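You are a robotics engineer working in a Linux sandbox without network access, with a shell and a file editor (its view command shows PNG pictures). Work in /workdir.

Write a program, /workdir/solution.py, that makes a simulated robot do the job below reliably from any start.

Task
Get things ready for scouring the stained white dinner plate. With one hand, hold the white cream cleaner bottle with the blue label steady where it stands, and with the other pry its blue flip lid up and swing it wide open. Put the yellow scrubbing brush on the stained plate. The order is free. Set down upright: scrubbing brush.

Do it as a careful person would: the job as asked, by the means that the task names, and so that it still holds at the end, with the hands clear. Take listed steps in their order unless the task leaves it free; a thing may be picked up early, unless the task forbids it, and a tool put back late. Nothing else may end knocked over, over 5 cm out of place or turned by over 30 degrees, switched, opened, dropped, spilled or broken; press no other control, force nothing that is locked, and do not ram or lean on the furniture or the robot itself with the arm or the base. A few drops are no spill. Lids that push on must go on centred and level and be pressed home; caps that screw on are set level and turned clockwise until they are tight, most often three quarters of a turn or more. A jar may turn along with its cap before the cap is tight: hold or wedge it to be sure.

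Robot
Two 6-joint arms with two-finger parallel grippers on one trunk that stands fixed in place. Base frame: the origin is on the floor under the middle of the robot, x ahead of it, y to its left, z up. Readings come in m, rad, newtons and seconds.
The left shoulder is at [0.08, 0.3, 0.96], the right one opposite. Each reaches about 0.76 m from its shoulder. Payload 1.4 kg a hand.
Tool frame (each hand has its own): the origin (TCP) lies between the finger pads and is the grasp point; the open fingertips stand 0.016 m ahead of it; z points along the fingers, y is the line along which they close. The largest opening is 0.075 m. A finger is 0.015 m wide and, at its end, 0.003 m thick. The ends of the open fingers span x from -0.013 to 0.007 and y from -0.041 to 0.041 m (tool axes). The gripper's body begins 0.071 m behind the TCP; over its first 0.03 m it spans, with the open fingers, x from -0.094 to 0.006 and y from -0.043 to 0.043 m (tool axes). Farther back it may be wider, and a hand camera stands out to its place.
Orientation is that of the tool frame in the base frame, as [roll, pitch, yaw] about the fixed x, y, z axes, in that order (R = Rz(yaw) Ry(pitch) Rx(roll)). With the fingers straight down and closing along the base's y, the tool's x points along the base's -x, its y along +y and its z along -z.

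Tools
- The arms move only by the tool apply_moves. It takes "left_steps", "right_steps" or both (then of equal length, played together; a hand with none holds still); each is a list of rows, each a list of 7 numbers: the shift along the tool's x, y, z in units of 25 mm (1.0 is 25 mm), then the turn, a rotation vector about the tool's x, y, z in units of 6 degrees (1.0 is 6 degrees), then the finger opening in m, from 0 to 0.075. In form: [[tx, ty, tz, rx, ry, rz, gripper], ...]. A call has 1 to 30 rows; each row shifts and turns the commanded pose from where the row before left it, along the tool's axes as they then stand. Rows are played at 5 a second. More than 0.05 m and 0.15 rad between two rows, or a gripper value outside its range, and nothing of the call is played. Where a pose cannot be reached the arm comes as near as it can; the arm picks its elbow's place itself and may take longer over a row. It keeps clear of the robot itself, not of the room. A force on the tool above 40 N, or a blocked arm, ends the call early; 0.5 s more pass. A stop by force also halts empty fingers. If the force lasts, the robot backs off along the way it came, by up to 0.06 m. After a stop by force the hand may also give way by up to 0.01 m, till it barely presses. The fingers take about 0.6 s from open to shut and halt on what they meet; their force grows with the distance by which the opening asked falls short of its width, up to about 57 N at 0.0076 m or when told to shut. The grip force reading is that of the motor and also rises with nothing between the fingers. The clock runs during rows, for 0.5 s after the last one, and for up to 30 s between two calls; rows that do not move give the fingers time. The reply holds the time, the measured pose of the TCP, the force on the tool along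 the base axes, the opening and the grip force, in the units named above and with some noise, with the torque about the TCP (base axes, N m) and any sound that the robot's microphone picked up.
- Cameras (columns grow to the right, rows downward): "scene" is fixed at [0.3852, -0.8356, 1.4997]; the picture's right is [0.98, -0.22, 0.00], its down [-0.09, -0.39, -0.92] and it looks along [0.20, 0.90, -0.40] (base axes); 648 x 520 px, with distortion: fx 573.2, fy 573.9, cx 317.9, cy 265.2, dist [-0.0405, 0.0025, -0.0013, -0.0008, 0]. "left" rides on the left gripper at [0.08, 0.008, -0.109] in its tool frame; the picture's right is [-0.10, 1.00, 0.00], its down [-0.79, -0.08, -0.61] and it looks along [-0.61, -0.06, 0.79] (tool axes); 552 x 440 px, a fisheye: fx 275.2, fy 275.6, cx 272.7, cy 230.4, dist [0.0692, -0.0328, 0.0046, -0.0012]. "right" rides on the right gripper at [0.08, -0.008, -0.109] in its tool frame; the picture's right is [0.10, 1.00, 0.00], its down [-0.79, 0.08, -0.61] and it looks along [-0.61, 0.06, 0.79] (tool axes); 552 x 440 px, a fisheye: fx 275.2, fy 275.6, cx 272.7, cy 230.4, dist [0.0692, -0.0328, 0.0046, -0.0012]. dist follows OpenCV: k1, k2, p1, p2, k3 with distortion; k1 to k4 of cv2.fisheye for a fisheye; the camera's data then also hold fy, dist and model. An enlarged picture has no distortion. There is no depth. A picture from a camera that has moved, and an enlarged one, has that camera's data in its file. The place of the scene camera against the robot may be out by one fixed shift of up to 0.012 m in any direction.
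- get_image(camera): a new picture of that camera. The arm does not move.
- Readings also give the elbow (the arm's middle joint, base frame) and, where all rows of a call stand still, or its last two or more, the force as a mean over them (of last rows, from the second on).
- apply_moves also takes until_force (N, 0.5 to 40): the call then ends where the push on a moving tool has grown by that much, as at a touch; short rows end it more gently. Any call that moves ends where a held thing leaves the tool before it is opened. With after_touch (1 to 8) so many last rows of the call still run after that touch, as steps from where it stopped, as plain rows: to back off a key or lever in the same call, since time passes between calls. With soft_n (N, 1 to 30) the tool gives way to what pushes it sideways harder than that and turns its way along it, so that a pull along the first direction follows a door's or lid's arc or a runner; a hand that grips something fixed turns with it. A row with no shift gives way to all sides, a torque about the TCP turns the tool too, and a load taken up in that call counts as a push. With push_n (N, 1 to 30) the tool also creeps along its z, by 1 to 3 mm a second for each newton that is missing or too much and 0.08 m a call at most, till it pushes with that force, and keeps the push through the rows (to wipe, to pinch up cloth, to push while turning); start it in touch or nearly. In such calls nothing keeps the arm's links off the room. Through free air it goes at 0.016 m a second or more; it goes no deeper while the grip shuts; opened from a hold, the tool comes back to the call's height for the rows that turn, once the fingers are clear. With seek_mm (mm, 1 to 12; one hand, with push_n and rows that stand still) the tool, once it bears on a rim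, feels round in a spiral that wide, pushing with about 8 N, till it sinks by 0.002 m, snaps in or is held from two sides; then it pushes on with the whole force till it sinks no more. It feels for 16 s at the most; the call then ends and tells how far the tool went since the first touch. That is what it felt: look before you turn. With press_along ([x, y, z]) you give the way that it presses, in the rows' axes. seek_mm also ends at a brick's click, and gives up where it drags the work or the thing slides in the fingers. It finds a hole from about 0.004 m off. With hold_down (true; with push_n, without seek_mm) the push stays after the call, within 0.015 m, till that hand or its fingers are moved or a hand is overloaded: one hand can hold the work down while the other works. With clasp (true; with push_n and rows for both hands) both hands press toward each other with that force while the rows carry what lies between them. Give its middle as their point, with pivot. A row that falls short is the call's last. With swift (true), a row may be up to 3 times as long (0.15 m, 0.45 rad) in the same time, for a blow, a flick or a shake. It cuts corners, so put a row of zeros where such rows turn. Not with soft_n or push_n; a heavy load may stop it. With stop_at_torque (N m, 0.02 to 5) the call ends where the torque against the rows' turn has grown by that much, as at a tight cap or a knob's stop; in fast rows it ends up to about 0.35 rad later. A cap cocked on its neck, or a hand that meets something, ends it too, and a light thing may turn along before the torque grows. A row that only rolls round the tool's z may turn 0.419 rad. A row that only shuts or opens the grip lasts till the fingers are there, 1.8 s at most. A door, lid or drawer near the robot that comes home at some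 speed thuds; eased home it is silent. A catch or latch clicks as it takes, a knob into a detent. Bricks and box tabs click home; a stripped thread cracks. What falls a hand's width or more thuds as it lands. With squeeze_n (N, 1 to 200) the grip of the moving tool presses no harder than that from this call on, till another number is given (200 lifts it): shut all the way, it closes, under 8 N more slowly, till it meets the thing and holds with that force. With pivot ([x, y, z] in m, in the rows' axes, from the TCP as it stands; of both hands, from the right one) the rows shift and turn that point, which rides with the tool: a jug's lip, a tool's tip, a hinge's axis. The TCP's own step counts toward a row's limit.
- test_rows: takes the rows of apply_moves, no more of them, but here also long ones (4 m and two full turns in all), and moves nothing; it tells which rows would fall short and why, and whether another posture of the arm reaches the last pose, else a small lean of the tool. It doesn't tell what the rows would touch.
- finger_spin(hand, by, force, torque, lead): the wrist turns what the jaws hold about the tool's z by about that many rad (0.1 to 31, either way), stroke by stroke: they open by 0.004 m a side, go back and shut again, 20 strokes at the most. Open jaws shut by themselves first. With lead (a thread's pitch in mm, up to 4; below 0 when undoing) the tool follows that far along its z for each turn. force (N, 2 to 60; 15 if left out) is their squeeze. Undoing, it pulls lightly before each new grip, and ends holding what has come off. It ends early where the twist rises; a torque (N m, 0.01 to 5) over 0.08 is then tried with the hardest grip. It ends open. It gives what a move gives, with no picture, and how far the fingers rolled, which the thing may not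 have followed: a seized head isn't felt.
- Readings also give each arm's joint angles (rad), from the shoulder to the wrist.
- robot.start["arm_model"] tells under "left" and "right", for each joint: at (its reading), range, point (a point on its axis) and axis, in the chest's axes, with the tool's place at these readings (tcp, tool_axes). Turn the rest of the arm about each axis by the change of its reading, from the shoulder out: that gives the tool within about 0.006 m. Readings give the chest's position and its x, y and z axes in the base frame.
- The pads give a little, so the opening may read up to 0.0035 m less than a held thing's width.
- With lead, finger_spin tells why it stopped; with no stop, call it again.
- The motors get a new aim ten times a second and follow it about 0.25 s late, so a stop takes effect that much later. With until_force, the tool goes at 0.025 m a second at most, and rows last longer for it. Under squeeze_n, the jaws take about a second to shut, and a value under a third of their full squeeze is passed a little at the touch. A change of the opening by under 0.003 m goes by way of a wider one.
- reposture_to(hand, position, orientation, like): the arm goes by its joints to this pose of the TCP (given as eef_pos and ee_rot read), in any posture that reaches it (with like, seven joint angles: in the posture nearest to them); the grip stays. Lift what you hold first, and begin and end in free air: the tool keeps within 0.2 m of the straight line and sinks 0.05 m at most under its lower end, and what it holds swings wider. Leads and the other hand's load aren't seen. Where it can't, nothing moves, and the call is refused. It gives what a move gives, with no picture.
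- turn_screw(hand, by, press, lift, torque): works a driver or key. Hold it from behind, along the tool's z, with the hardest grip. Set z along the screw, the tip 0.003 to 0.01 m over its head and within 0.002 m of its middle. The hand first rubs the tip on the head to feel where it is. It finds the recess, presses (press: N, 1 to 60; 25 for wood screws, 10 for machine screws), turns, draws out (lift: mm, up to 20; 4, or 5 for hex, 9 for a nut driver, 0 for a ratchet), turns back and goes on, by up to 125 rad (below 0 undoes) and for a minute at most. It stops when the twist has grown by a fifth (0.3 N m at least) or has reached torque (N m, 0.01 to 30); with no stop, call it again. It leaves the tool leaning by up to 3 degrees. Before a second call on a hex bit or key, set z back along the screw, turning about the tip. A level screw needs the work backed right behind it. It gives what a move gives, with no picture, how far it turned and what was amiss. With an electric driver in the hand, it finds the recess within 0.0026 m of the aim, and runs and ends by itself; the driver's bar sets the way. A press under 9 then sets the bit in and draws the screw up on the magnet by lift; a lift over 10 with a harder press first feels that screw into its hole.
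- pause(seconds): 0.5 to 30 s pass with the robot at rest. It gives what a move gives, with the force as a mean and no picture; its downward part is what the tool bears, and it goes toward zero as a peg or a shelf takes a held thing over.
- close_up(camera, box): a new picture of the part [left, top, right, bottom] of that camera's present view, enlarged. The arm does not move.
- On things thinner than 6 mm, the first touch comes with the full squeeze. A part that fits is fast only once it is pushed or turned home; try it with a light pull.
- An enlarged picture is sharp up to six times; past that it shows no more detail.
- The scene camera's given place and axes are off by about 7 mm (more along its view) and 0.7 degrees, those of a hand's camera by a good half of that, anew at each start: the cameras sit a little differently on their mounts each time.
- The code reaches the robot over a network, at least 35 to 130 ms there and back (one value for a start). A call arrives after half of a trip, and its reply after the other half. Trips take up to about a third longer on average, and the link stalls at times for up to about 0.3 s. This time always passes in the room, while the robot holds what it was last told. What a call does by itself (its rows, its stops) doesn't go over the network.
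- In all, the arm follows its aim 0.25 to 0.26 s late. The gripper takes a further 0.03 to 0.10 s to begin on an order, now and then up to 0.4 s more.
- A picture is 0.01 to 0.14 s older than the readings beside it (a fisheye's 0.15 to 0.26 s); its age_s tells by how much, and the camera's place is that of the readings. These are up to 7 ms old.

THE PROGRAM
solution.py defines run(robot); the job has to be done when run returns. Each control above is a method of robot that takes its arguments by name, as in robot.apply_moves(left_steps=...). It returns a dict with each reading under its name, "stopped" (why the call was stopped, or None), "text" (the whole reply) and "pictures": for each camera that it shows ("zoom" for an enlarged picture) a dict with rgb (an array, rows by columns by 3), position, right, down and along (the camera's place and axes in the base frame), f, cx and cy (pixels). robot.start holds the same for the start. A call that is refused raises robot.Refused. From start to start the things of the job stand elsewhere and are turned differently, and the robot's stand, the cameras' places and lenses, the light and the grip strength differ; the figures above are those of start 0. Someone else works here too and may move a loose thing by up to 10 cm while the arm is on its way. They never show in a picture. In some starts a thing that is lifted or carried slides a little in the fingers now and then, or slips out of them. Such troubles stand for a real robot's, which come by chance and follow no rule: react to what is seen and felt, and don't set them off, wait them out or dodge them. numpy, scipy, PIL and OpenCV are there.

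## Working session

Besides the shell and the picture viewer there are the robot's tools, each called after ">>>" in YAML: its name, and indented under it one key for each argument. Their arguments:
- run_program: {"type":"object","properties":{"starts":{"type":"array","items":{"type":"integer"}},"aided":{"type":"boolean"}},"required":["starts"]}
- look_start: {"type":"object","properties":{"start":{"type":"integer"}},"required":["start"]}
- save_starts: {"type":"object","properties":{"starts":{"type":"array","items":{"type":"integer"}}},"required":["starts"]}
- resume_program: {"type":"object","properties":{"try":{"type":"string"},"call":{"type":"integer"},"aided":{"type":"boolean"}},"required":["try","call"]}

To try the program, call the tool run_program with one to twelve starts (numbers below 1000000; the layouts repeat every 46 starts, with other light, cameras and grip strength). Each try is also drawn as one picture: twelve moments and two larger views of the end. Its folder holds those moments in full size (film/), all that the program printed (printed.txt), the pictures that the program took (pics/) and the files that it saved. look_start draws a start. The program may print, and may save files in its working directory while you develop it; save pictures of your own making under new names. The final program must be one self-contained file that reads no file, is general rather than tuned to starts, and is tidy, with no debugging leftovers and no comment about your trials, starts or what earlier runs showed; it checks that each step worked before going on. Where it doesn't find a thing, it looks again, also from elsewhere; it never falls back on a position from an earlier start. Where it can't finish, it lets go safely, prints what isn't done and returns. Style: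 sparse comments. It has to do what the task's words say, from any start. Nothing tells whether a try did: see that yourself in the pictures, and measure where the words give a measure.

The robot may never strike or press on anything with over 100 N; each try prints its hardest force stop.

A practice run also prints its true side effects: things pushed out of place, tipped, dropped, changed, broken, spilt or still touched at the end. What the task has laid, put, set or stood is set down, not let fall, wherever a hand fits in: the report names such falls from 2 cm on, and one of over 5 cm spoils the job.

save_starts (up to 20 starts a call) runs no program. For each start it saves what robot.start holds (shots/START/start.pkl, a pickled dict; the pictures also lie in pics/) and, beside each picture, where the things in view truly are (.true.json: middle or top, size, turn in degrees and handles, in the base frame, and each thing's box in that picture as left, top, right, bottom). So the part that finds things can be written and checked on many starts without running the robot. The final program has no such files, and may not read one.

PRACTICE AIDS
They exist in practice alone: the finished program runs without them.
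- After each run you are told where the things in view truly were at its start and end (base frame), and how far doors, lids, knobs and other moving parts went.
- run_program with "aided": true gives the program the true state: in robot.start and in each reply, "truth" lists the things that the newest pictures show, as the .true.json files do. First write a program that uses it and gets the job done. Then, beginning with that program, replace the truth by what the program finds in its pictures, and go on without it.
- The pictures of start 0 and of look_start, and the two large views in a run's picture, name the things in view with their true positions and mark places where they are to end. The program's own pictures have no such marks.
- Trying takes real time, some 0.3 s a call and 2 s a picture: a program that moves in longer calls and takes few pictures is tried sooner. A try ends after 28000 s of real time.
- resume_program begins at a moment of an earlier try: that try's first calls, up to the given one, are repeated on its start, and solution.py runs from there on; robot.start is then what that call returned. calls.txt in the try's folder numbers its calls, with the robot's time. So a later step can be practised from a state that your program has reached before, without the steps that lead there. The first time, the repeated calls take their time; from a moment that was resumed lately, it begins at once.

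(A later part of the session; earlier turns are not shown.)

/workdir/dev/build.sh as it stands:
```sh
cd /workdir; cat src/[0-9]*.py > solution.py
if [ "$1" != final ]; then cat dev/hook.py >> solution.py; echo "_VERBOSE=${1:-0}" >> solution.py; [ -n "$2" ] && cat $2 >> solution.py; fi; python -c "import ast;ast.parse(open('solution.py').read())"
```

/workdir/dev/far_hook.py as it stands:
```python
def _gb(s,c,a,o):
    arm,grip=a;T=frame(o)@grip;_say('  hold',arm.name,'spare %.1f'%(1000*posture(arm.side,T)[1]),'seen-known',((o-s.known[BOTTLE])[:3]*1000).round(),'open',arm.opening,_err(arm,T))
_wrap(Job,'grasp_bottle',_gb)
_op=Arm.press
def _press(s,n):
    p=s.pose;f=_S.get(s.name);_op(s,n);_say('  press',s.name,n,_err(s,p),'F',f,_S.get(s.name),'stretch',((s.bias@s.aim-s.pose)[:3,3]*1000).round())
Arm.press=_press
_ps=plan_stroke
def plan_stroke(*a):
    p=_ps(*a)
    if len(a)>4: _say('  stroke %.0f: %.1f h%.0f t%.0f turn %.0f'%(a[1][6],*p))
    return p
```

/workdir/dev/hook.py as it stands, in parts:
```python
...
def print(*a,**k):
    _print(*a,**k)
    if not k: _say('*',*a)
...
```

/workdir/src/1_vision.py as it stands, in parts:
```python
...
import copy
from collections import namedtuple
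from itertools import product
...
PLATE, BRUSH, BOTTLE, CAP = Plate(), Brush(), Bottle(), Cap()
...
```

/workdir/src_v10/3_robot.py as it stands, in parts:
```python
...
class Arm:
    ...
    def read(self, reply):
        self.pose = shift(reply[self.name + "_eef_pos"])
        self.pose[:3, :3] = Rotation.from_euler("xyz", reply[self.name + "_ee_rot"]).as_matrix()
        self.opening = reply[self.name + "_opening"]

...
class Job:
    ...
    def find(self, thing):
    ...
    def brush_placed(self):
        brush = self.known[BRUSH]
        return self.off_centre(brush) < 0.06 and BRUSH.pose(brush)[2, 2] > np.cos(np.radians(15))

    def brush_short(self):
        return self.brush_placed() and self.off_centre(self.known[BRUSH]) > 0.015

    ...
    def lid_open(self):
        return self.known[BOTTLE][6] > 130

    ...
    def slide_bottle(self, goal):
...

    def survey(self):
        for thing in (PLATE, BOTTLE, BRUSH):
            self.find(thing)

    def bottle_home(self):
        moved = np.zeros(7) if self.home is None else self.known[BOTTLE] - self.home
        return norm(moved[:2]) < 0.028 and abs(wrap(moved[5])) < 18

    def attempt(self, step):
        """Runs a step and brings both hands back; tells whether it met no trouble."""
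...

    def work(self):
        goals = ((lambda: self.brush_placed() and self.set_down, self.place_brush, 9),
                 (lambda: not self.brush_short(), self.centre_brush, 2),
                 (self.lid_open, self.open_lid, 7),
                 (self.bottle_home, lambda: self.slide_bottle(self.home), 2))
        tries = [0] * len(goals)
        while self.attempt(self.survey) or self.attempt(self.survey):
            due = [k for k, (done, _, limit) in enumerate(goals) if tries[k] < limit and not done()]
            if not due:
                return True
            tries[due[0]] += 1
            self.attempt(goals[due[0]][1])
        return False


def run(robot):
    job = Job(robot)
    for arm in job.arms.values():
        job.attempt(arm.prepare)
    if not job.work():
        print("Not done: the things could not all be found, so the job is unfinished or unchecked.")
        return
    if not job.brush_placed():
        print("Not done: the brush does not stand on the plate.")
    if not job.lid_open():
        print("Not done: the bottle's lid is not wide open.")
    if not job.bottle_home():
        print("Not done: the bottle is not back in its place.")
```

```bash
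cd /workdir && python - <<'E'
import sys
sys.path.insert(0,'dev');from ed import *
sub(R,'''    def survey(self):
        for thing in (PLATE, BOTTLE, BRUSH):
            self.find(thing)
''','''    def survey(self):
        """Finds the things anew; gives the first that two searches do not turn up."""
        for thing in (PLATE, BOTTLE, BRUSH):
            if not any(self.attempt(lambda: self.find(thing)) for _ in range(2)):
                return thing
        return None
''')
s=open(R).read()
a=s.index('    def work(self):')
s=s[:a]+'''    def work(self):
        """Takes the steps that are due, looking before each; gives the thing that is missing at the end, if any."""
        goals = ((BRUSH, lambda: self.brush_placed() and self.set_down, self.place_brush, 9),
                 (BRUSH, lambda: not self.brush_short(), self.centre_brush, 2),
                 (BOTTLE, self.lid_open, self.open_lid, 7),
                 (BOTTLE, self.bottle_home, lambda: self.slide_bottle(self.home), 2))
        tries = Counter()
        while (missing := self.survey()) in (None, BRUSH):
            due = [step for thing, done, step, limit in goals
                   if thing is not missing and tries[step] < limit and not done()]
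            if not due:
                break
            tries[due[0]] += 1
            self.attempt(due[0])
        return missing


def run(robot):
    job = Job(robot)
    for arm in job.arms.values():
        job.attempt(arm.prepare)
    missing = job.work()
    if missing in (PLATE, BOTTLE):
        print(f"Not done: without the {missing.name} in sight, the job is unfinished or unchecked.")
        return
    if missing or not job.brush_placed():
        print("Not done: the brush does not stand on the plate.")
    if not job.lid_open():
        print("Not done: the bottle's lid is not wide open.")
    if not job.bottle_home():
        print("Not done: the bottle is not back in its place.")
'''
open(R,'w').write(s)
sub(V,'from collections import namedtuple','from collections import Counter, namedtuple')
E
bash dev/build.sh 0 dev/far_hook.py
```

```text
(no output)
```

>>> run_program:
  starts: [1468,901,1313,1315,1085,1045,1183,465]
  aided: true

```text
start 1468: the program ran to its end; ended at 312 s after 212 calls; force stops 0; side effects: none; picture: runs/086_start1468/film.png
truly, at the start (base frame, m): cream cleaner middle [0.64, -0.118, 1.003], turned -47.0 degrees; cream cleaner flip lid middle [0.64, -0.118, 1.11], turned to -0.0 degrees (shut 0.0, open 150.0); scrubbing brush middle [0.471, -0.336, 0.942], turned 32.0 degrees; dinner plate middle [0.622, -0.609, 0.912], turned -135.0 degrees; dishwasher program dial middle [0.464, -0.223, 0.777], turned to 0.0 degrees (shut 0.0, open 240.0); dishwasher start button middle [0.272, -0.428, 0.771], slid to -0.0 (shut 0.0, open 0.002); dishwasher power button middle [0.512, -0.187, 0.771], slid to -0.0 (shut 0.0, open 0.002)
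truly, at the end (base frame, m): cream cleaner middle [0.64, -0.119, 1.003], turned -47.0 degrees; cream cleaner flip lid middle [0.669, -0.093, 1.114], turned to 147.6 degrees (shut 0.0, open 150.0); scrubbing brush middle [0.62, -0.613, 0.948], turned -28.0 degrees; dinner plate middle [0.622, -0.609, 0.912], turned -135.0 degrees; dishwasher program dial middle [0.464, -0.223, 0.777], turned to 0.0 degrees (shut 0.0, open 240.0)
truly, parts that move: cream cleaner flip lid turns from 0 (shut) to 150 (open) degrees: -0 at the start, -0 to 147.6 on the way, 147.6 at the end; dishwasher program dial turns from 0 (shut) to 240 (open) degrees: 0 at the start, 0 to 0 on the way, 0 at the end; dishwasher start button slides from 0 (shut) to 2 (open) mm: -0 at the start, -0 to -0 on the way, -0 at the end; dishwasher power button slides from 0 (shut) to 2 (open) mm: -0 at the start, -0 to -0 on the way, -0 at the end; pull nozzle slides from 0 (shut) to 4 (open) mm: -0 at the start, -0 to -0 on the way, -0 at the end

start 901: the program ran to its end; ended at 707 s after 468 calls; force stops 0; side effects: none; picture: runs/086_start901/film.png
truly, at the start (base frame, m): cream cleaner middle [0.632, 0.268, 1.003], turned -62.0 degrees; cream cleaner flip lid middle [0.632, 0.268, 1.11], turned to -0.0 degrees (shut 0.0, open 150.0); scrubbing brush middle [0.573, -0.041, 0.942], turned -93.0 degrees; dinner plate middle [0.803, -0.082, 0.912], turned 86.0 degrees; dishwasher power button middle [0.445, 0.23, 0.771], slid to -0.0 (shut 0.0, open 0.002); dishwasher program dial middle [0.436, 0.17, 0.777], turned to 0.0 degrees (shut 0.0, open 240.0); dishwasher start button middle [0.445, -0.11, 0.771], slid to -0.0 (shut 0.0, open 0.002); middle cupboard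 drawer middle [0.656, -0.436, 0.771], slid to 0.0 (shut 0.0, open 0.473)
truly, at the end (base frame, m): cream cleaner middle [0.627, 0.262, 1.003], turned -62.0 degrees; cream cleaner flip lid middle [0.662, 0.28, 1.115], turned to 146.3 degrees (shut 0.0, open 150.0); scrubbing brush middle [0.803, -0.08, 0.948], turned -167.0 degrees; dinner plate middle [0.803, -0.082, 0.912], turned 86.0 degrees; dishwasher program dial middle [0.436, 0.17, 0.777], turned to 0.0 degrees (shut 0.0, open 240.0)
truly, parts that move: cream cleaner flip lid turns from 0 (shut) to 150 (open) degrees: -0 at the start, -0 to 146.3 on the way, 146.3 at the end; dishwasher power button slides from 0 (shut) to 2 (open) mm: -0 at the start, -0 to -0 on the way, -0 at the end; dishwasher program dial turns from 0 (shut) to 240 (open) degrees: 0 at the start, 0 to 0 on the way, 0 at the end; dishwasher start button slides from 0 (shut) to 2 (open) mm: -0 at the start, -0 to -0 on the way, -0 at the end; middle cupboard drawer slides from 0 (shut) to 473 (open) mm: 0 at the start, 0 to 0 on the way, 0 at the end; pull nozzle slides from 0 (shut) to 4 (open) mm: -0 at the start, -0 to -0 on the way, -0 at the end
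the brush has been moved
the right hand was stopped: stopped in row 1 (right hand): the held thing left the tool; the commanded pose is now the measured one
the right hand was stopped: stopped in row 1 (right hand): the held thing left the tool; the commanded pose is now the measured one
the bottle is too far for the right hand

start 1313: the program ran to its end; ended at 374 s after 269 calls; force stops 0; side effects: none; picture: runs/086_start1313/film.png
truly, at the start (base frame, m): cream cleaner middle [0.621, 0.212, 1.003], turned 84.0 degrees; cream cleaner flip lid middle [0.621, 0.212, 1.11], turned to -0.0 degrees (shut 0.0, open 150.0); scrubbing brush middle [0.623, -0.103, 0.942], turned 89.0 degrees; dinner plate middle [0.82, -0.159, 0.912], turned -90.0 degrees; dishwasher start button middle [0.445, -0.26, 0.771], slid to -0.0 (shut 0.0, open 0.002); dishwasher power button middle [0.445, 0.08, 0.771], slid to -0.0 (shut 0.0, open 0.002); dishwasher program dial middle [0.436, 0.02, 0.777], turned to 0.0 degrees (shut 0.0, open 240.0)
truly, at the end (base frame, m): cream cleaner middle [0.619, 0.21, 1.003], turned 82.0 degrees; cream cleaner flip lid middle [0.58, 0.215, 1.114], turned to 150.0 degrees (shut 0.0, open 150.0); scrubbing brush middle [0.819, -0.165, 0.948], turned 34.0 degrees; dinner plate middle [0.82, -0.159, 0.912], turned -90.0 degrees; dishwasher start button middle [0.445, -0.26, 0.771], slid to -0.0 (shut 0.0, open 0.002)
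truly, parts that move: cream cleaner flip lid turns from 0 (shut) to 150 (open) degrees: -0 at the start, -0 to 150 on the way, 150 at the end; dishwasher start button slides from 0 (shut) to 2 (open) mm: -0 at the start, -0 to -0 on the way, -0 at the end; dishwasher power button slides from 0 (shut) to 2 (open) mm: -0 at the start, -0 to -0 on the way, -0 at the end; dishwasher program dial turns from 0 (shut) to 240 (open) degrees: 0 at the start, 0 to 0 on the way, 0 at the end; middle cupboard drawer slides from 0 (shut) to 473 (open) mm: 0 at the start, 0 to 0 on the way, 0 at the end; pull nozzle slides from 0 (shut) to 4 (open) mm: -0 at the start, -0 to -0 on the way, -0 at the end; plug ring turns from 0 (shut) to 100 (open) degrees: -0 at the start, -0 to -0 on the way, -0 at the end

start 1315: the program ran to its end; ended at 656 s after 442 calls; force stops 0; side effects: none; picture: runs/086_start1315/film.png
truly, at the start (base frame, m): cream cleaner middle [0.632, 0.268, 1.003], turned -62.0 degrees; cream cleaner flip lid middle [0.632, 0.268, 1.11], turned to -0.0 degrees (shut 0.0, open 150.0); scrubbing brush middle [0.573, -0.041, 0.942], turned -93.0 degrees; dinner plate middle [0.803, -0.082, 0.912], turned 86.0 degrees; dishwasher power button middle [0.445, 0.23, 0.771], slid to -0.0 (shut 0.0, open 0.002); dishwasher program dial middle [0.436, 0.17, 0.777], turned to 0.0 degrees (shut 0.0, open 240.0); dishwasher start button middle [0.445, -0.11, 0.771], slid to -0.0 (shut 0.0, open 0.002); middle cupboard drawer middle [0.656, -0.436, 0.771], slid to 0.0 (shut 0.0, open 0.473)
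truly, at the end (base frame, m): cream cleaner middle [0.629, 0.262, 1.003], turned -63.0 degrees; cream cleaner flip lid middle [0.663, 0.279, 1.116], turned to 142.3 degrees (shut 0.0, open 150.0); scrubbing brush middle [0.802, -0.078, 0.948], turned -163.0 degrees; dinner plate middle [0.803, -0.082, 0.912], turned 86.0 degrees; dishwasher power button middle [0.445, 0.23, 0.771], slid to -0.0 (shut 0.0, open 0.002); dishwasher program dial middle [0.436, 0.17, 0.777], turned to 0.0 degrees (shut 0.0, open 240.0)
truly, parts that move: cream cleaner flip lid turns from 0 (shut) to 150 (open) degrees: -0 at the start, -0 to 142.3 on the way, 142.3 at the end; dishwasher power button slides from 0 (shut) to 2 (open) mm: -0 at the start, -0 to -0 on the way, -0 at the end; dishwasher program dial turns from 0 (shut) to 240 (open) degrees: 0 at the start, 0 to 0 on the way, 0 at the end; dishwasher start button slides from 0 (shut) to 2 (open) mm: -0 at the start, -0 to -0 on the way, -0 at the end; middle cupboard drawer slides from 0 (shut) to 473 (open) mm: 0 at the start, 0 to 0 on the way, 0 at the end; pull nozzle slides from 0 (shut) to 4 (open) mm: -0 at the start, -0 to -0 on the way, -0 at the end
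the bottle is too far for the right hand

start 1085: the program ran to its end; ended at 514 s after 358 calls; force stops 0; side effects: none; picture: runs/086_start1085/film.png
truly, at the start (base frame, m): cream cleaner middle [0.632, 0.268, 1.003], turned -62.0 degrees; cream cleaner flip lid middle [0.632, 0.268, 1.11], turned to -0.0 degrees (shut 0.0, open 150.0); scrubbing brush middle [0.573, -0.041, 0.942], turned -93.0 degrees; dinner plate middle [0.803, -0.082, 0.912], turned 86.0 degrees; dishwasher power button middle [0.445, 0.23, 0.771], slid to -0.0 (shut 0.0, open 0.002); dishwasher program dial middle [0.436, 0.17, 0.777], turned to 0.0 degrees (shut 0.0, open 240.0); dishwasher start button middle [0.445, -0.11, 0.771], slid to -0.0 (shut 0.0, open 0.002); middle cupboard drawer middle [0.656, -0.436, 0.771], slid to 0.0 (shut 0.0, open 0.473)
truly, at the end (base frame, m): cream cleaner middle [0.627, 0.263, 1.003], turned -62.0 degrees; cream cleaner flip lid middle [0.662, 0.282, 1.115], turned to 145.1 degrees (shut 0.0, open 150.0); scrubbing brush middle [0.8, -0.089, 0.948], turned -164.0 degrees; dinner plate middle [0.803, -0.082, 0.912], turned 86.0 degrees; dishwasher program dial middle [0.436, 0.17, 0.777], turned to 0.0 degrees (shut 0.0, open 240.0)
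truly, parts that move: cream cleaner flip lid turns from 0 (shut) to 150 (open) degrees: -0 at the start, -0 to 145.1 on the way, 145.1 at the end; dishwasher power button slides from 0 (shut) to 2 (open) mm: -0 at the start, -0 to -0 on the way, -0 at the end; dishwasher program dial turns from 0 (shut) to 240 (open) degrees: 0 at the start, 0 to 0 on the way, 0 at the end; dishwasher start button slides from 0 (shut) to 2 (open) mm: -0 at the start, -0 to -0 on the way, -0 at the end; middle cupboard drawer slides from 0 (shut) to 473 (open) mm: 0 at the start, 0 to 0 on the way, 0 at the end; pull nozzle slides from 0 (shut) to 4 (open) mm: -0 at the start, -0 to -0 on the way, -0 at the end
the bottle is too far for the right hand

start 1045: the program ran to its end; ended at 264 s after 183 calls; force stops 0; side effects: none; picture: runs/086_start1045/film.png
truly, at the start (base frame, m): cream cleaner middle [0.526, 0.284, 1.003], turned -25.0 degrees; cream cleaner flip lid middle [0.526, 0.284, 1.11], turned to -0.0 degrees (shut 0.0, open 150.0); scrubbing brush middle [0.506, -0.146, 0.942], turned 130.0 degrees; dinner plate middle [0.752, -0.087, 0.912], turned 87.0 degrees; dishwasher power button middle [0.395, 0.28, 0.771], slid to -0.0 (shut 0.0, open 0.002); dishwasher program dial middle [0.386, 0.22, 0.777], turned to 0.0 degrees (shut 0.0, open 240.0); dishwasher start button middle [0.395, -0.06, 0.771], slid to -0.0 (shut 0.0, open 0.002); middle cupboard drawer middle [0.606, -0.386, 0.771], slid to 0.0 (shut 0.0, open 0.473); teaspoon middle [0.65, -0.55, 0.907], turned -90.0 degrees
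truly, at the end (base frame, m): cream cleaner middle [0.528, 0.284, 1.003], turned -27.0 degrees; cream cleaner flip lid middle [0.545, 0.318, 1.116], turned to 141.9 degrees (shut 0.0, open 150.0); scrubbing brush middle [0.749, -0.09, 0.948], turned -174.0 degrees; dinner plate middle [0.752, -0.087, 0.912], turned 87.0 degrees; dishwasher program dial middle [0.386, 0.22, 0.777], turned to 0.0 degrees (shut 0.0, open 240.0)
truly, parts that move: cream cleaner flip lid turns from 0 (shut) to 150 (open) degrees: -0 at the start, -0 to 141.9 on the way, 141.9 at the end; dishwasher power button slides from 0 (shut) to 2 (open) mm: -0 at the start, -0 to -0 on the way, -0 at the end; dishwasher program dial turns from 0 (shut) to 240 (open) degrees: 0 at the start, 0 to 0 on the way, 0 at the end; dishwasher start button slides from 0 (shut) to 2 (open) mm: -0 at the start, -0 to -0 on the way, -0 at the end; middle cupboard drawer slides from 0 (shut) to 473 (open) mm: 0 at the start, 0 to 0 on the way, 0 at the end; pull nozzle slides from 0 (shut) to 4 (open) mm: -0 at the start, -0 to -0 on the way, -0 at the end

start 1183: the program ran to its end; ended at 362 s after 285 calls; force stops 0; side effects: cream cleaner tipped; cream cleaner was pushed out of place; picture: runs/086_start1183/film.png
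truly, at the start (base frame, m): cream cleaner middle [0.526, 0.284, 1.003], turned -25.0 degrees; cream cleaner flip lid middle [0.526, 0.284, 1.11], turned to -0.0 degrees (shut 0.0, open 150.0); scrubbing brush middle [0.506, -0.146, 0.942], turned 130.0 degrees; dinner plate middle [0.752, -0.087, 0.912], turned 87.0 degrees; dishwasher power button middle [0.395, 0.28, 0.771], slid to -0.0 (shut 0.0, open 0.002); dishwasher program dial middle [0.386, 0.22, 0.777], turned to 0.0 degrees (shut 0.0, open 240.0); dishwasher start button middle [0.395, -0.06, 0.771], slid to -0.0 (shut 0.0, open 0.002); middle cupboard drawer middle [0.606, -0.386, 0.771], slid to 0.0 (shut 0.0, open 0.473); teaspoon middle [0.65, -0.55, 0.907], turned -90.0 degrees
truly, at the end (base frame, m): cream cleaner middle [0.577, 0.396, 0.923], turned -24.0 degrees; cream cleaner flip lid middle [0.621, 0.494, 0.923], turned to 0.0 degrees (shut 0.0, open 150.0); scrubbing brush middle [0.559, 0.071, 0.942], turned 79.0 degrees; dinner plate middle [0.752, -0.087, 0.912], turned 87.0 degrees; dishwasher program dial middle [0.386, 0.22, 0.777], turned to 0.0 degrees (shut 0.0, open 240.0); dishwasher power button middle [0.395, 0.28, 0.771], slid to -0.0 (shut 0.0, open 0.002)
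truly, parts that move: cream cleaner flip lid turns from 0 (shut) to 150 (open) degrees: -0 at the start, -0 to -0 on the way, 0 at the end; dishwasher power button slides from 0 (shut) to 2 (open) mm: -0 at the start, -0 to -0 on the way, -0 at the end; dishwasher program dial turns from 0 (shut) to 240 (open) degrees: 0 at the start, 0 to 0 on the way, 0 at the end; dishwasher start button slides from 0 (shut) to 2 (open) mm: -0 at the start, -0 to -0 on the way, -0 at the end; middle cupboard drawer slides from 0 (shut) to 473 (open) mm: 0 at the start, 0 to 0 on the way, 0 at the end
the right hand was stopped: stopped in row 3 (right hand): the held thing left the tool; the commanded pose is now the measured one
the bottle is not to be seen
the bottle is not to be seen
Not done: without the bottle in sight, the job is unfinished or unchecked.

start 465: the program ran to its end; ended at 385 s after 257 calls; force stops 0; side effects: none; picture: runs/086_start465/film.png
truly, at the start (base frame, m): cream cleaner middle [0.522, 0.207, 1.003], turned 86.0 degrees; cream cleaner flip lid middle [0.522, 0.207, 1.11], turned to -0.0 degrees (shut 0.0, open 150.0); scrubbing brush middle [0.514, -0.081, 0.942], turned -138.0 degrees; dinner plate middle [0.82, -0.194, 0.912], turned -90.0 degrees; dishwasher power button middle [0.445, 0.28, 0.771], slid to -0.0 (shut 0.0, open 0.002); dishwasher program dial middle [0.436, 0.22, 0.777], turned to 0.0 degrees (shut 0.0, open 240.0); dishwasher start button middle [0.445, -0.06, 0.771], slid to -0.0 (shut 0.0, open 0.002); middle cupboard drawer middle [0.656, -0.386, 0.771], slid to 0.0 (shut 0.0, open 0.473)
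truly, at the end (base frame, m): cream cleaner middle [0.519, 0.205, 1.003], turned 86.0 degrees; cream cleaner flip lid middle [0.48, 0.208, 1.114], turned to 150.0 degrees (shut 0.0, open 150.0); scrubbing brush middle [0.818, -0.193, 0.948], turned -158.0 degrees; dinner plate middle [0.82, -0.194, 0.912], turned -90.0 degrees; dishwasher program dial middle [0.436, 0.22, 0.777], turned to 0.0 degrees (shut 0.0, open 240.0)
truly, parts that move: cream cleaner flip lid turns from 0 (shut) to 150 (open) degrees: -0 at the start, -0 to 150 on the way, 150 at the end; dishwasher power button slides from 0 (shut) to 2 (open) mm: -0 at the start, -0 to -0 on the way, -0 at the end; dishwasher program dial turns from 0 (shut) to 240 (open) degrees: 0 at the start, 0 to 0 on the way, 0 at the end; dishwasher start button slides from 0 (shut) to 2 (open) mm: -0 at the start, -0 to -0 on the way, -0 at the end; middle cupboard drawer slides from 0 (shut) to 473 (open) mm: 0 at the start, 0 to 0 on the way, 0 at the end
the right hand was stopped: stopped in row 3 (right hand): the held thing left the tool; the commanded pose is now the measured one
```

```bash
cd /workdir && sed -n 3,125p runs/086_start1183/dbg.txt | grep -v "Plate q\|settle" | cut -c1-170 | head -90
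```

```text
fit02 c22 Bottle q0.81 [522 302 1104|0.9 -0.1 336.0|0] true [526 284 1106|0.0 0.0 -25.0|-0] S 0.04
fit03 c24 Brush q0.95 [505 -139 897|0.5 -0.8 129.4|-0] true [506 -146 900|0.0 0.0 130.0] S 0.04
plan brush 5.3 -1 h-169 t23 r24 w60 [722 -88 911|0.0 0.0 187.8|0]
fit04 c27 Brush q0.94 [505 -140 897|0.4 -0.7 129.4|-0] true [506 -146 900|0.0 0.0 130.0] S 0.11
fit05 c29 Brush q0.97 [505 -139 897|0.3 -0.7 129.4|-0] true [506 -146 900|0.0 0.0 130.0] S 0.11
fit06 c30 Brush q0.93 [512 -140 911|0.4 -2.6 130.2|-0] true [506 -146 900|0.0 0.0 130.0] H 0.05
fit07 c35 Brush q0.86 [510 -141 911|1.0 -2.6 129.6|-0] true [506 -146 900|0.0 0.0 130.0] H 0.015
fit08 c38 Brush q0.87 [508 -142 910|1.3 -2.4 129.5|-0] true [506 -146 900|0.0 0.0 130.0] H 0.015
  c41 jaws right (0, 200) 0.0255 [-0.4  1.2  0.3] [-0.2 -0.   0.4]
c47 apply_moves stopped in row 3 (right hand): the held thing left the tool; the commanded pose is now the measured one []
* the right hand was stopped: stopped in row 3 (right hand): the held thing left the tool; the commanded pose is now the measured one
fit10 c54 Bottle q0.81 [522 303 1104|0.8 -0.2 -23.7|0] true [526 284 1106|0.0 0.0 -25.0|-0] S 0.04
fit11 c56 Brush q0.43 [601 -79 907|-2.3 5.5 44.7|0] true [590 -70 874|106.0 0.0 167.0] S 0.04
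fit12 c56 Brush q0.63 [584 -62 915|8.4 4.1 210.6|105] true [590 -70 874|106.0 0.0 167.0] S 0.04
fit13 c56 Brush q0.61 [592 -31 891|-14.1 -12.5 211.9|-105] true [590 -70 874|106.0 0.0 167.0] S 0.04
fit14 c56 Brush q0.63 [590 -59 896|-9.0 -4.7 208.4|80] true [590 -70 874|106.0 0.0 167.0] S 0.04
fit15 c56 Brush q0.62 [583 -21 884|3.4 -2.8 206.8|-80] true [590 -70 874|106.0 0.0 167.0] S 0.04
fit16 c56 Brush q0.46 [592 -21 881|3.0 4.1 37.2|25] true [590 -70 874|106.0 0.0 167.0] S 0.04
fit17 c56 Brush q0.60 [575 -30 889|12.5 11.2 208.5|-25] true [590 -70 874|106.0 0.0 167.0] S 0.04
fit18 c57 Brush q0.42 [584 -67 896|-2.2 4.2 216.4|-0] true [590 -70 874|106.0 0.0 167.0] S 0.04
fit19 c57 Brush q0.59 [586 -39 901|2.1 -4.8 207.0|106] true [590 -70 874|106.0 0.0 167.0] S 0.04
fit20 c57 Brush q0.59 [590 18 868|-9.5 -9.2 212.4|-105] true [590 -70 874|106.0 0.0 167.0] S 0.04
fit21 c57 Brush q0.63 [590 -59 896|-9.0 -4.7 208.4|80] true [590 -70 874|106.0 0.0 167.0] S 0.04
fit22 c57 Brush q0.60 [589 -23 886|4.0 -7.9 196.8|-80] true [590 -70 874|106.0 0.0 167.0] S 0.04
fit23 c57 Brush q0.47 [592 -20 881|3.2 4.3 37.7|25] true [590 -70 874|106.0 0.0 167.0] S 0.04
fit24 c57 Brush q0.62 [575 -24 886|12.3 10.3 207.8|-25] true [590 -70 874|106.0 0.0 167.0] S 0.04
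fit25 c58 Brush q0.00 [511 362 900|0.0 0.0 0.0|0] true [590 -70 874|106.0 0.0 167.0] S 0.04
fit26 c58 Brush q0.00 [511 362 900|0.0 0.0 0.0|106] true [590 -70 874|106.0 0.0 167.0] S 0.04
fit27 c58 Brush q0.00 [511 362 900|0.0 0.0 0.0|-106] true [590 -70 874|106.0 0.0 167.0] S 0.04
fit28 c58 Brush q0.00 [511 362 900|0.0 0.0 0.0|80] true [590 -70 874|106.0 0.0 167.0] S 0.04
fit29 c58 Brush q0.00 [511 362 900|0.0 0.0 0.0|-80] true [590 -70 874|106.0 0.0 167.0] S 0.04
fit30 c58 Brush q0.00 [511 362 900|0.0 0.0 0.0|25] true [590 -70 874|106.0 0.0 167.0] S 0.04
fit31 c58 Brush q0.00 [511 362 900|0.0 0.0 0.0|-25] true [590 -70 874|106.0 0.0 167.0] S 0.04
fit32 c60 Brush q0.58 [558 -42 919|-5.5 7.7 154.7|0] true [590 -70 874|106.0 0.0 167.0] H 0.04
fit33 c60 Brush q0.82 [603 -76 923|-6.1 -20.6 161.8|105] true [590 -70 874|106.0 0.0 167.0] H 0.04
fit34 c60 Brush q0.70 [604 -75 926|-2.5 -6.1 339.5|-106] true [590 -70 874|106.0 0.0 167.0] H 0.04
fit35 c60 Brush q0.70 [596 -99 916|-25.1 -9.4 157.9|80] true [590 -70 874|106.0 0.0 167.0] H 0.04
fit36 c60 Brush q0.58 [606 -88 923|-9.3 -1.5 335.4|-80] true [590 -70 874|106.0 0.0 167.0] H 0.04
fit37 c60 Brush q0.52 [562 -49 915|-6.3 8.0 154.7|25] true [590 -70 874|106.0 0.0 167.0] H 0.04
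fit38 c60 Brush q0.58 [509 14 954|4.2 1.4 327.4|-25] true [590 -70 874|106.0 0.0 167.0] H 0.04
fit39 c61 Brush q0.59 [592 -54 915|0.9 -1.2 329.2|0] true [590 -70 874|106.0 0.0 167.0] H 0.04
fit40 c61 Brush q0.82 [603 -76 923|-5.9 -20.0 161.4|105] true [590 -70 874|106.0 0.0 167.0] H 0.04
fit41 c61 Brush q0.72 [604 -76 926|-2.6 -6.1 339.9|-106] true [590 -70 874|106.0 0.0 167.0] H 0.04
fit42 c61 Brush q0.66 [606 -94 914|-15.3 -11.4 156.3|80] true [590 -70 874|106.0 0.0 167.0] H 0.04
fit43 c61 Brush q0.68 [594 -72 924|-4.7 -11.3 340.5|-80] true [590 -70 874|106.0 0.0 167.0] H 0.04
fit44 c61 Brush q0.56 [633 -74 898|-2.7 -2.9 331.9|25] true [590 -70 874|106.0 0.0 167.0] H 0.04
fit45 c61 Brush q0.60 [509 13 954|4.3 1.5 327.3|-25] true [590 -70 874|106.0 0.0 167.0] H 0.04
fit46 c62 Brush q0.39 [708 -168 860|0.2 6.9 181.5|-0] true [590 -70 874|106.0 0.0 167.0] H 0.04
fit47 c62 Brush q0.62 [624 -86 926|-3.6 -12.5 154.0|105] true [590 -70 874|106.0 0.0 167.0] H 0.04
fit48 c62 Brush q0.66 [619 -81 930|-2.7 -5.5 339.5|-106] true [590 -70 874|106.0 0.0 167.0] H 0.04
fit49 c62 Brush q0.52 [616 -44 926|-3.4 -1.2 334.3|80] true [590 -70 874|106.0 0.0 167.0] H 0.04
fit50 c62 Brush q0.57 [627 -103 913|-8.2 -2.7 336.2|-80] true [590 -70 874|106.0 0.0 167.0] H 0.04
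fit51 c62 Brush q0.38 [725 -167 860|5.0 3.4 111.3|25] true [590 -70 874|106.0 0.0 167.0] H 0.04
fit52 c62 Brush q0.45 [809 -255 824|-3.2 -1.0 4.4|-25] true [590 -70 874|106.0 0.0 167.0] H 0.04
fit53 c64 Brush q0.54 [652 -39 866|10.6 -5.9 179.6|-0] true [590 -70 874|106.0 0.0 167.0] H 0.04
fit54 c64 Brush q0.55 [615 -65 902|-6.8 -3.3 197.5|106] true [590 -70 874|106.0 0.0 167.0] H 0.04
fit55 c64 Brush q0.49 [633 -57 895|-4.9 -2.2 0.5|-106] true [590 -70 874|106.0 0.0 167.0] H 0.04
fit56 c64 Brush q0.55 [694 -25 864|-2.1 -7.7 -10.5|80] true [590 -70 874|106.0 0.0 167.0] H 0.04
fit57 c64 Brush q0.55 [649 -37 869|-2.6 -9.8 186.1|-80] true [590 -70 874|106.0 0.0 167.0] H 0.04
fit58 c64 Brush q0.53 [593 -68 896|3.2 4.4 8.3|25] true [590 -70 874|106.0 0.0 167.0] H 0.04
fit59 c64 Brush q0.54 [610 -68 892|1.0 -4.9 182.9|-25] true [590 -70 874|106.0 0.0 167.0] H 0.04
fit60 c65 Brush q0.53 [638 -47 873|10.6 -4.4 179.4|-0] true [590 -70 874|106.0 0.0 167.0] H 0.04
fit61 c65 Brush q0.54 [615 -65 902|-6.6 -3.2 197.8|106] true [590 -70 874|106.0 0.0 167.0] H 0.04
fit62 c65 Brush q0.53 [651 -59 898|-0.5 -5.9 -3.4|-106] true [590 -70 874|106.0 0.0 167.0] H 0.04
fit63 c65 Brush q0.54 [666 -48 880|-5.1 -6.7 348.9|80] true [590 -70 874|106.0 0.0 167.0] H 0.04
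fit64 c65 Brush q0.57 [648 -37 870|-1.9 -9.6 186.3|-80] true [590 -70 874|106.0 0.0 167.0] H 0.04
fit65 c65 Brush q0.53 [600 -63 893|3.9 3.4 7.1|25] true [590 -70 874|106.0 0.0 167.0] H 0.04
fit66 c65 Brush q0.59 [621 -44 877|6.6 -3.3 189.7|-25] true [590 -70 874|106.0 0.0 167.0] H 0.04
fit67 c66 Brush q0.40 [690 -16 854|5.1 0.1 170.8|-0] true [590 -70 874|106.0 0.0 167.0] H 0.04
fit68 c66 Brush q0.53 [714 -46 895|-2.1 -3.4 189.6|106] true [590 -70 874|106.0 0.0 167.0] H 0.04
fit69 c66 Brush q0.51 [725 -35 885|2.3 -6.3 -4.3|-105] true [590 -70 874|106.0 0.0 167.0] H 0.04
fit70 c66 Brush q0.55 [667 -28 866|0.4 1.9 0.6|80] true [590 -70 874|106.0 0.0 167.0] H 0.04
fit71 c66 Brush q0.46 [764 -11 858|-2.4 -5.4 186.8|-80] true [590 -70 874|106.0 0.0 167.0] H 0.04
fit72 c66 Brush q0.52 [716 -14 862|7.9 -0.4 0.1|25] true [590 -70 874|106.0 0.0 167.0] H 0.04
fit73 c66 Brush q0.50 [687 -44 875|0.2 -1.7 178.7|-25] true [590 -70 874|106.0 0.0 167.0] H 0.04
fit74 c67 Brush q0.36 [597 370 878|-8.5 10.7 229.5|-0] true [590 -70 874|106.0 0.0 167.0] H 0.04
fit75 c67 Brush q0.34 [559 296 925|-8.2 -1.8 224.7|106] true [590 -70 874|106.0 0.0 167.0] H 0.04
fit76 c67 Brush q0.39 [585 354 908|-2.0 5.0 228.7|-106] true [590 -70 874|106.0 0.0 167.0] H 0.04
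fit77 c67 Brush q0.33 [722 529 841|4.7 1.5 242.7|80] true [590 -70 874|106.0 0.0 167.0] H 0.04
fit78 c67 Brush q0.28 [552 320 908|1.9 1.0 227.2|-80] true [590 -70 874|106.0 0.0 167.0] H 0.04
fit79 c67 Brush q0.29 [623 374 884|-2.5 -0.2 239.8|25] true [590 -70 874|106.0 0.0 167.0] H 0.04
fit80 c67 Brush q0.29 [591 333 878|-4.2 -3.5 40.6|-25] true [590 -70 874|106.0 0.0 167.0] H 0.04
plan right 7.0 1 h54 t-0 r90 w40 [525 -69 900|0.0 0.0 619.9|0]
fit81 c70 Brush q0.47 [605 -43 903|-4.7 -9.4 328.9|-106] true [590 -70 874|106.0 0.0 167.0] S 0.11
fit82 c72 Brush q0.48 [605 -46 905|-4.7 -9.7 327.8|-106] true [590 -70 874|106.0 0.0 167.0] S 0.11
fit83 c73 Brush q0.69 [613 -80 931|-4.8 -14.2 345.1|-106] true [590 -70 874|106.0 0.0 167.0] H 0.05
fit84 c78 Brush q0.68 [616 -78 932|-3.2 -15.6 346.0|-105] true [590 -70 874|106.0 0.0 167.0] H 0.015
fit85 c83 Brush q0.65 [615 -77 931|-2.3 -15.4 346.1|-105] true [590 -70 874|106.0 0.0 167.0] H 0.015
  c86 jaws left (0, 200) 0.0173 [ 0.4 -0.4  0.1] [ 0.1  0.1 -0. ]
  carry [-4, -5, -16, -2, -3, -3, -3, -2, -2]
```

View /workdir/runs/086_start1183/film.png

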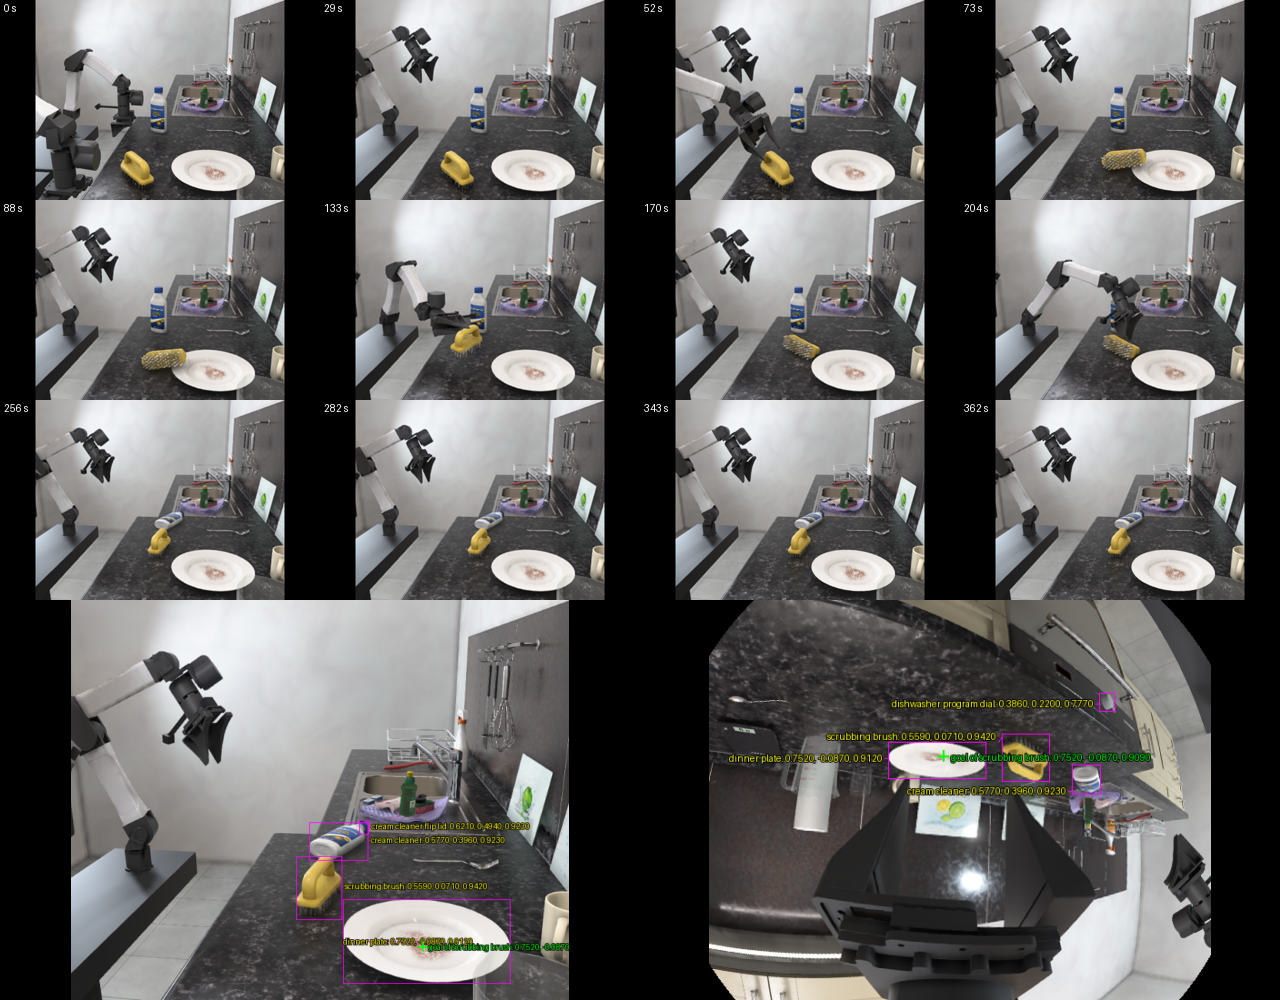

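```bash
cd /workdir && awk '/c86 jaws/{f=1} f' runs/086_start1183/dbg.txt | grep -v "Plate q" | awk '!/^fit/ || /Bottle/ || ($4>"q0.66")' | cut -c1-150 | head -70
```

```text
  c86 jaws left (0, 200) 0.0173 [ 0.4 -0.4  0.1] [ 0.1  0.1 -0. ]
  carry [-4, -5, -16, -2, -3, -3, -3, -2, -2]
  settle left 3 [0.5 1.6 1.1] [-0.4  0.  -0. ] stretch [-1.  1. 21.] F [1.6, -0.5, -2.0] 
fit86 c102 Brush q0.76 [533 -78 969|-5.6 -1.4 610.7|0] true [536 -53 960|5.0 0.0 69.0] S 0.05
  settle left 2 [-0.9  1.5 -0.4] [-0.1 -0.4  0.1] stretch [-0.  1. 21.] F [0.4, -0.6, -4.0] 
  lower 9 [1.1 3.7 4. ] [-0.9  0.1  0.5] 0.017
fit88 c123 Bottle q0.81 [522 303 1103|0.8 -0.2 336.2|0] true [526 284 1106|0.0 0.0 -25.0|-0] S 0.04
fit104 c127 Brush q0.67 [563 80 895|-0.8 -0.4 144.3|106] true [564 65 879|106.0 0.0 144.0] S 0.04
fit106 c127 Brush q0.67 [547 61 893|-20.8 15.0 145.8|80] true [564 65 879|106.0 0.0 144.0] S 0.04
fit125 c131 Brush q0.80 [576 66 911|1.1 -2.6 143.0|105] true [564 65 879|106.0 0.0 144.0] H 0.04
fit126 c131 Brush q0.78 [603 50 901|7.6 2.5 323.4|-105] true [564 65 879|106.0 0.0 144.0] H 0.04
fit127 c131 Brush q0.78 [563 46 906|-18.0 12.6 144.1|80] true [564 65 879|106.0 0.0 144.0] H 0.04
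fit128 c131 Brush q0.78 [616 17 880|-9.5 11.7 321.7|-80] true [564 65 879|106.0 0.0 144.0] H 0.04
fit132 c133 Brush q0.85 [578 53 900|-0.4 -3.1 142.1|105] true [564 65 879|106.0 0.0 144.0] H 0.04
fit133 c133 Brush q0.81 [563 32 903|-17.5 9.7 147.6|-105] true [564 65 879|106.0 0.0 144.0] H 0.04
fit134 c133 Brush q0.83 [555 30 902|-7.9 7.6 152.5|80] true [564 65 879|106.0 0.0 144.0] H 0.04
fit135 c133 Brush q0.85 [570 44 895|-2.6 -1.3 139.8|-80] true [564 65 879|106.0 0.0 144.0] H 0.04
fit137 c133 Brush q0.77 [580 61 895|17.6 -11.6 142.3|-25] true [564 65 879|106.0 0.0 144.0] H 0.04
plan right 7.1 1 h-135 t-0 r90 w40 [550 80 900|0.0 0.0 442.1|0]
fit140 c139 Brush q0.95 [574 60 907|-2.1 -2.7 142.4|105] true [564 65 879|106.0 0.0 144.0] H 0.05
  settle left 2 [ 0.2  0.1 -0.9] [-0.3  0.2 -0.3] stretch [ 1. -1. -0.] F [-4.2, 0.1, 0.1] 
fit141 c144 Brush q0.90 [572 61 906|-2.3 -2.7 142.4|105] true [564 65 879|106.0 0.0 144.0] H 0.015
  settle left 1 [ 0.5 -0.5  1.1] [ 0.3 -0.1 -0. ] stretch [ 1. -0.  0.] F [-3.5, 1.1, -1.1] 
fit142 c147 Brush q0.85 [571 61 907|-2.5 -2.7 142.5|106] true [564 65 879|106.0 0.0 144.0] H 0.015
  settle left 1 [ 0.1  0.  -0. ] [-0.   0.2  0.1] stretch [ 1. -0.  0.] F [-1.2, -0.1, -0.1] 
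  c150 jaws left (0, 200) 0.017 [-0.2 -0.6  0.2] [ 0.2 -0.   0. ]
  carry [-4, 0, -14, -2, -2, -3, -4, 6, 4]
  settle left 3 [ 0.3  0.1 -0.1] [-0.1  0.1  0.2] stretch [ 1. -1. 16.] F [-1.1, 0.2, -2.2] 
fit143 c166 Brush q0.92 [553 92 950|0.2 3.4 439.0|0] true [557 85 948|4.0 0.0 78.0] S 0.05
  settle left 1 [-0.2  1.   0. ] [-0.  -0.1  0. ] stretch [ 2. -1. 15.] F [1.1, 0.8, -1.1] 
  lower 8 [3.2 4.7 2.5] [-1.1  0.1  1. ] 0.017
fit145 c184 Bottle q0.12 [573 186 1098|0.0 -0.0 52.2|0] true [577 396 1026|90.0 0.0 -24.0|0] S 0.04
fit146 c185 Bottle q0.17 [631 438 1098|0.2 0.3 324.3|0] true [577 396 1026|90.0 0.0 -24.0|0] S 0.04
fit147 c186 Bottle q0.14 [620 -129 1102|0.1 0.1 116.1|0] true [577 396 1026|90.0 0.0 -24.0|0] S 0.04
fit148 c188 Bottle q0.12 [507 352 1086|1.6 0.4 221.8|0] true [577 396 1026|90.0 0.0 -24.0|0] H 0.04
fit149 c189 Bottle q0.64 [520 -502 1099|5.1 -0.3 164.1|0] true [577 396 1026|90.0 0.0 -24.0|0] H 0.04
fit150 c190 Bottle q0.23 [398 -199 1063|1.6 -0.9 345.9|0] true [577 396 1026|90.0 0.0 -24.0|0] H 0.04
fit151 c191 Bottle q0.22 [398 -198 1063|2.1 -0.8 88.6|0] true [577 396 1026|90.0 0.0 -24.0|0] H 0.04
fit152 c193 Bottle q0.23 [629 396 1098|5.4 2.6 328.0|0] true [577 396 1026|90.0 0.0 -24.0|0] H 0.04
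fit153 c194 Bottle q0.16 [388 30 1058|-1.8 2.8 193.1|0] true [577 396 1026|90.0 0.0 -24.0|0] H 0.04
fit154 c195 Bottle q0.27 [681 533 1055|2.1 3.3 -7.6|0] true [577 396 1026|90.0 0.0 -24.0|0] H 0.04
fit155 c196 Bottle q0.18 [488 226 1122|1.1 -2.6 5.6|0] true [577 396 1026|90.0 0.0 -24.0|0] H 0.04
fit156 c199 Bottle q0.12 [573 182 1099|0.1 -0.1 52.0|0] true [577 396 1026|90.0 0.0 -24.0|0] S 0.04
fit157 c200 Bottle q0.17 [602 409 1102|0.0 -0.1 25.7|0] true [577 396 1026|90.0 0.0 -24.0|0] S 0.04
fit158 c201 Bottle q0.14 [620 -129 1102|0.1 0.1 116.1|0] true [577 396 1026|90.0 0.0 -24.0|0] S 0.04
fit159 c204 Bottle q0.15 [494 346 1098|-0.0 -1.1 246.5|0] true [577 396 1026|90.0 0.0 -24.0|0] H 0.04
fit160 c205 Bottle q0.19 [356 339 1074|4.2 2.4 147.1|0] true [577 396 1026|90.0 0.0 -24.0|0] H 0.04
fit161 c206 Bottle q0.15 [498 351 1098|4.1 -0.1 248.2|0] true [577 396 1026|90.0 0.0 -24.0|0] H 0.04
c207 apply_moves None ['left hand out of reach, approached as far as the arm can: row 7 (row 7: joint 4 at its end (1 is at the shoulder); short by 0.
fit162 c209 Bottle q0.16 [548 351 1072|0.1 -0.4 231.0|0] true [577 396 1026|90.0 0.0 -24.0|0] H 0.04
fit163 c210 Bottle q0.65 [509 -480 1108|5.2 -0.1 160.5|0] true [577 396 1026|90.0 0.0 -24.0|0] H 0.04
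fit164 c211 Bottle q0.23 [402 -192 1070|1.9 -0.5 344.3|0] true [577 396 1026|90.0 0.0 -24.0|0] H 0.04
fit165 c212 Bottle q0.65 [580 -630 1084|1.7 -2.7 228.5|0] true [577 396 1026|90.0 0.0 -24.0|0] H 0.04
fit166 c218 Bottle q0.12 [573 184 1099|0.1 0.0 52.6|0] true [577 396 1026|90.0 0.0 -24.0|0] S 0.04
fit167 c219 Bottle q0.18 [630 446 1096|0.3 0.0 326.5|0] true [577 396 1026|90.0 0.0 -24.0|0] S 0.04
fit168 c220 Bottle q0.14 [620 -132 1103|0.1 0.0 116.2|0] true [577 396 1026|90.0 0.0 -24.0|0] S 0.04
fit169 c223 Bottle q0.27 [590 349 1127|2.4 3.8 309.7|0] true [577 396 1026|90.0 0.0 -24.0|0] H 0.04
fit170 c224 Bottle q0.29 [329 -484 1112|-1.4 1.0 90.9|0] true [577 396 1026|90.0 0.0 -24.0|0] H 0.04
fit171 c225 Bottle q0.31 [605 405 1104|1.2 0.3 -9.1|0] true [577 396 1026|90.0 0.0 -24.0|0] H 0.04
fit172 c226 Bottle q0.23 [376 49 1077|2.0 0.0 209.2|0] true [577 396 1026|90.0 0.0 -24.0|0] H 0.04
c227 apply_moves None ['right hand out of reach, approached as far as the arm can: row 6 (row 6: joint 4 at its end (1 is at the shoulder); short by 0
fit173 c229 Bottle q0.21 [589 362 1113|-0.3 2.9 316.0|0] true [577 396 1026|90.0 0.0 -24.0|0] H 0.04
fit174 c230 Bottle q0.19 [406 45 1051|1.3 3.1 105.8|0] true [577 396 1026|90.0 0.0 -24.0|0] H 0.04
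fit175 c231 Bottle q0.15 [480 169 1140|-0.1 -0.4 331.9|0] true [577 396 1026|90.0 0.0 -24.0|0] H 0.04
* the bottle is not to be seen
fit176 c236 Bottle q0.12 [573 189 1097|-0.1 0.2 52.6|0] true [577 396 1026|90.0 0.0 -24.0|0] S 0.04
fit177 c237 Bottle q0.17 [631 438 1098|0.2 0.2 324.3|0] true [577 396 1026|90.0 0.0 -24.0|0] S 0.04
fit178 c238 Bottle q0.14 [620 -130 1103|0.1 0.1 116.2|0] true [577 396 1026|90.0 0.0 -24.0|0] S 0.04
fit179 c240 Bottle q0.12 [505 350 1090|1.3 -0.8 220.6|0] true [577 396 1026|90.0 0.0 -24.0|0] H 0.04
fit180 c241 Bottle q0.64 [554 -585 1088|2.1 -1.3 171.8|0] true [577 396 1026|90.0 0.0 -24.0|0] H 0.04
```

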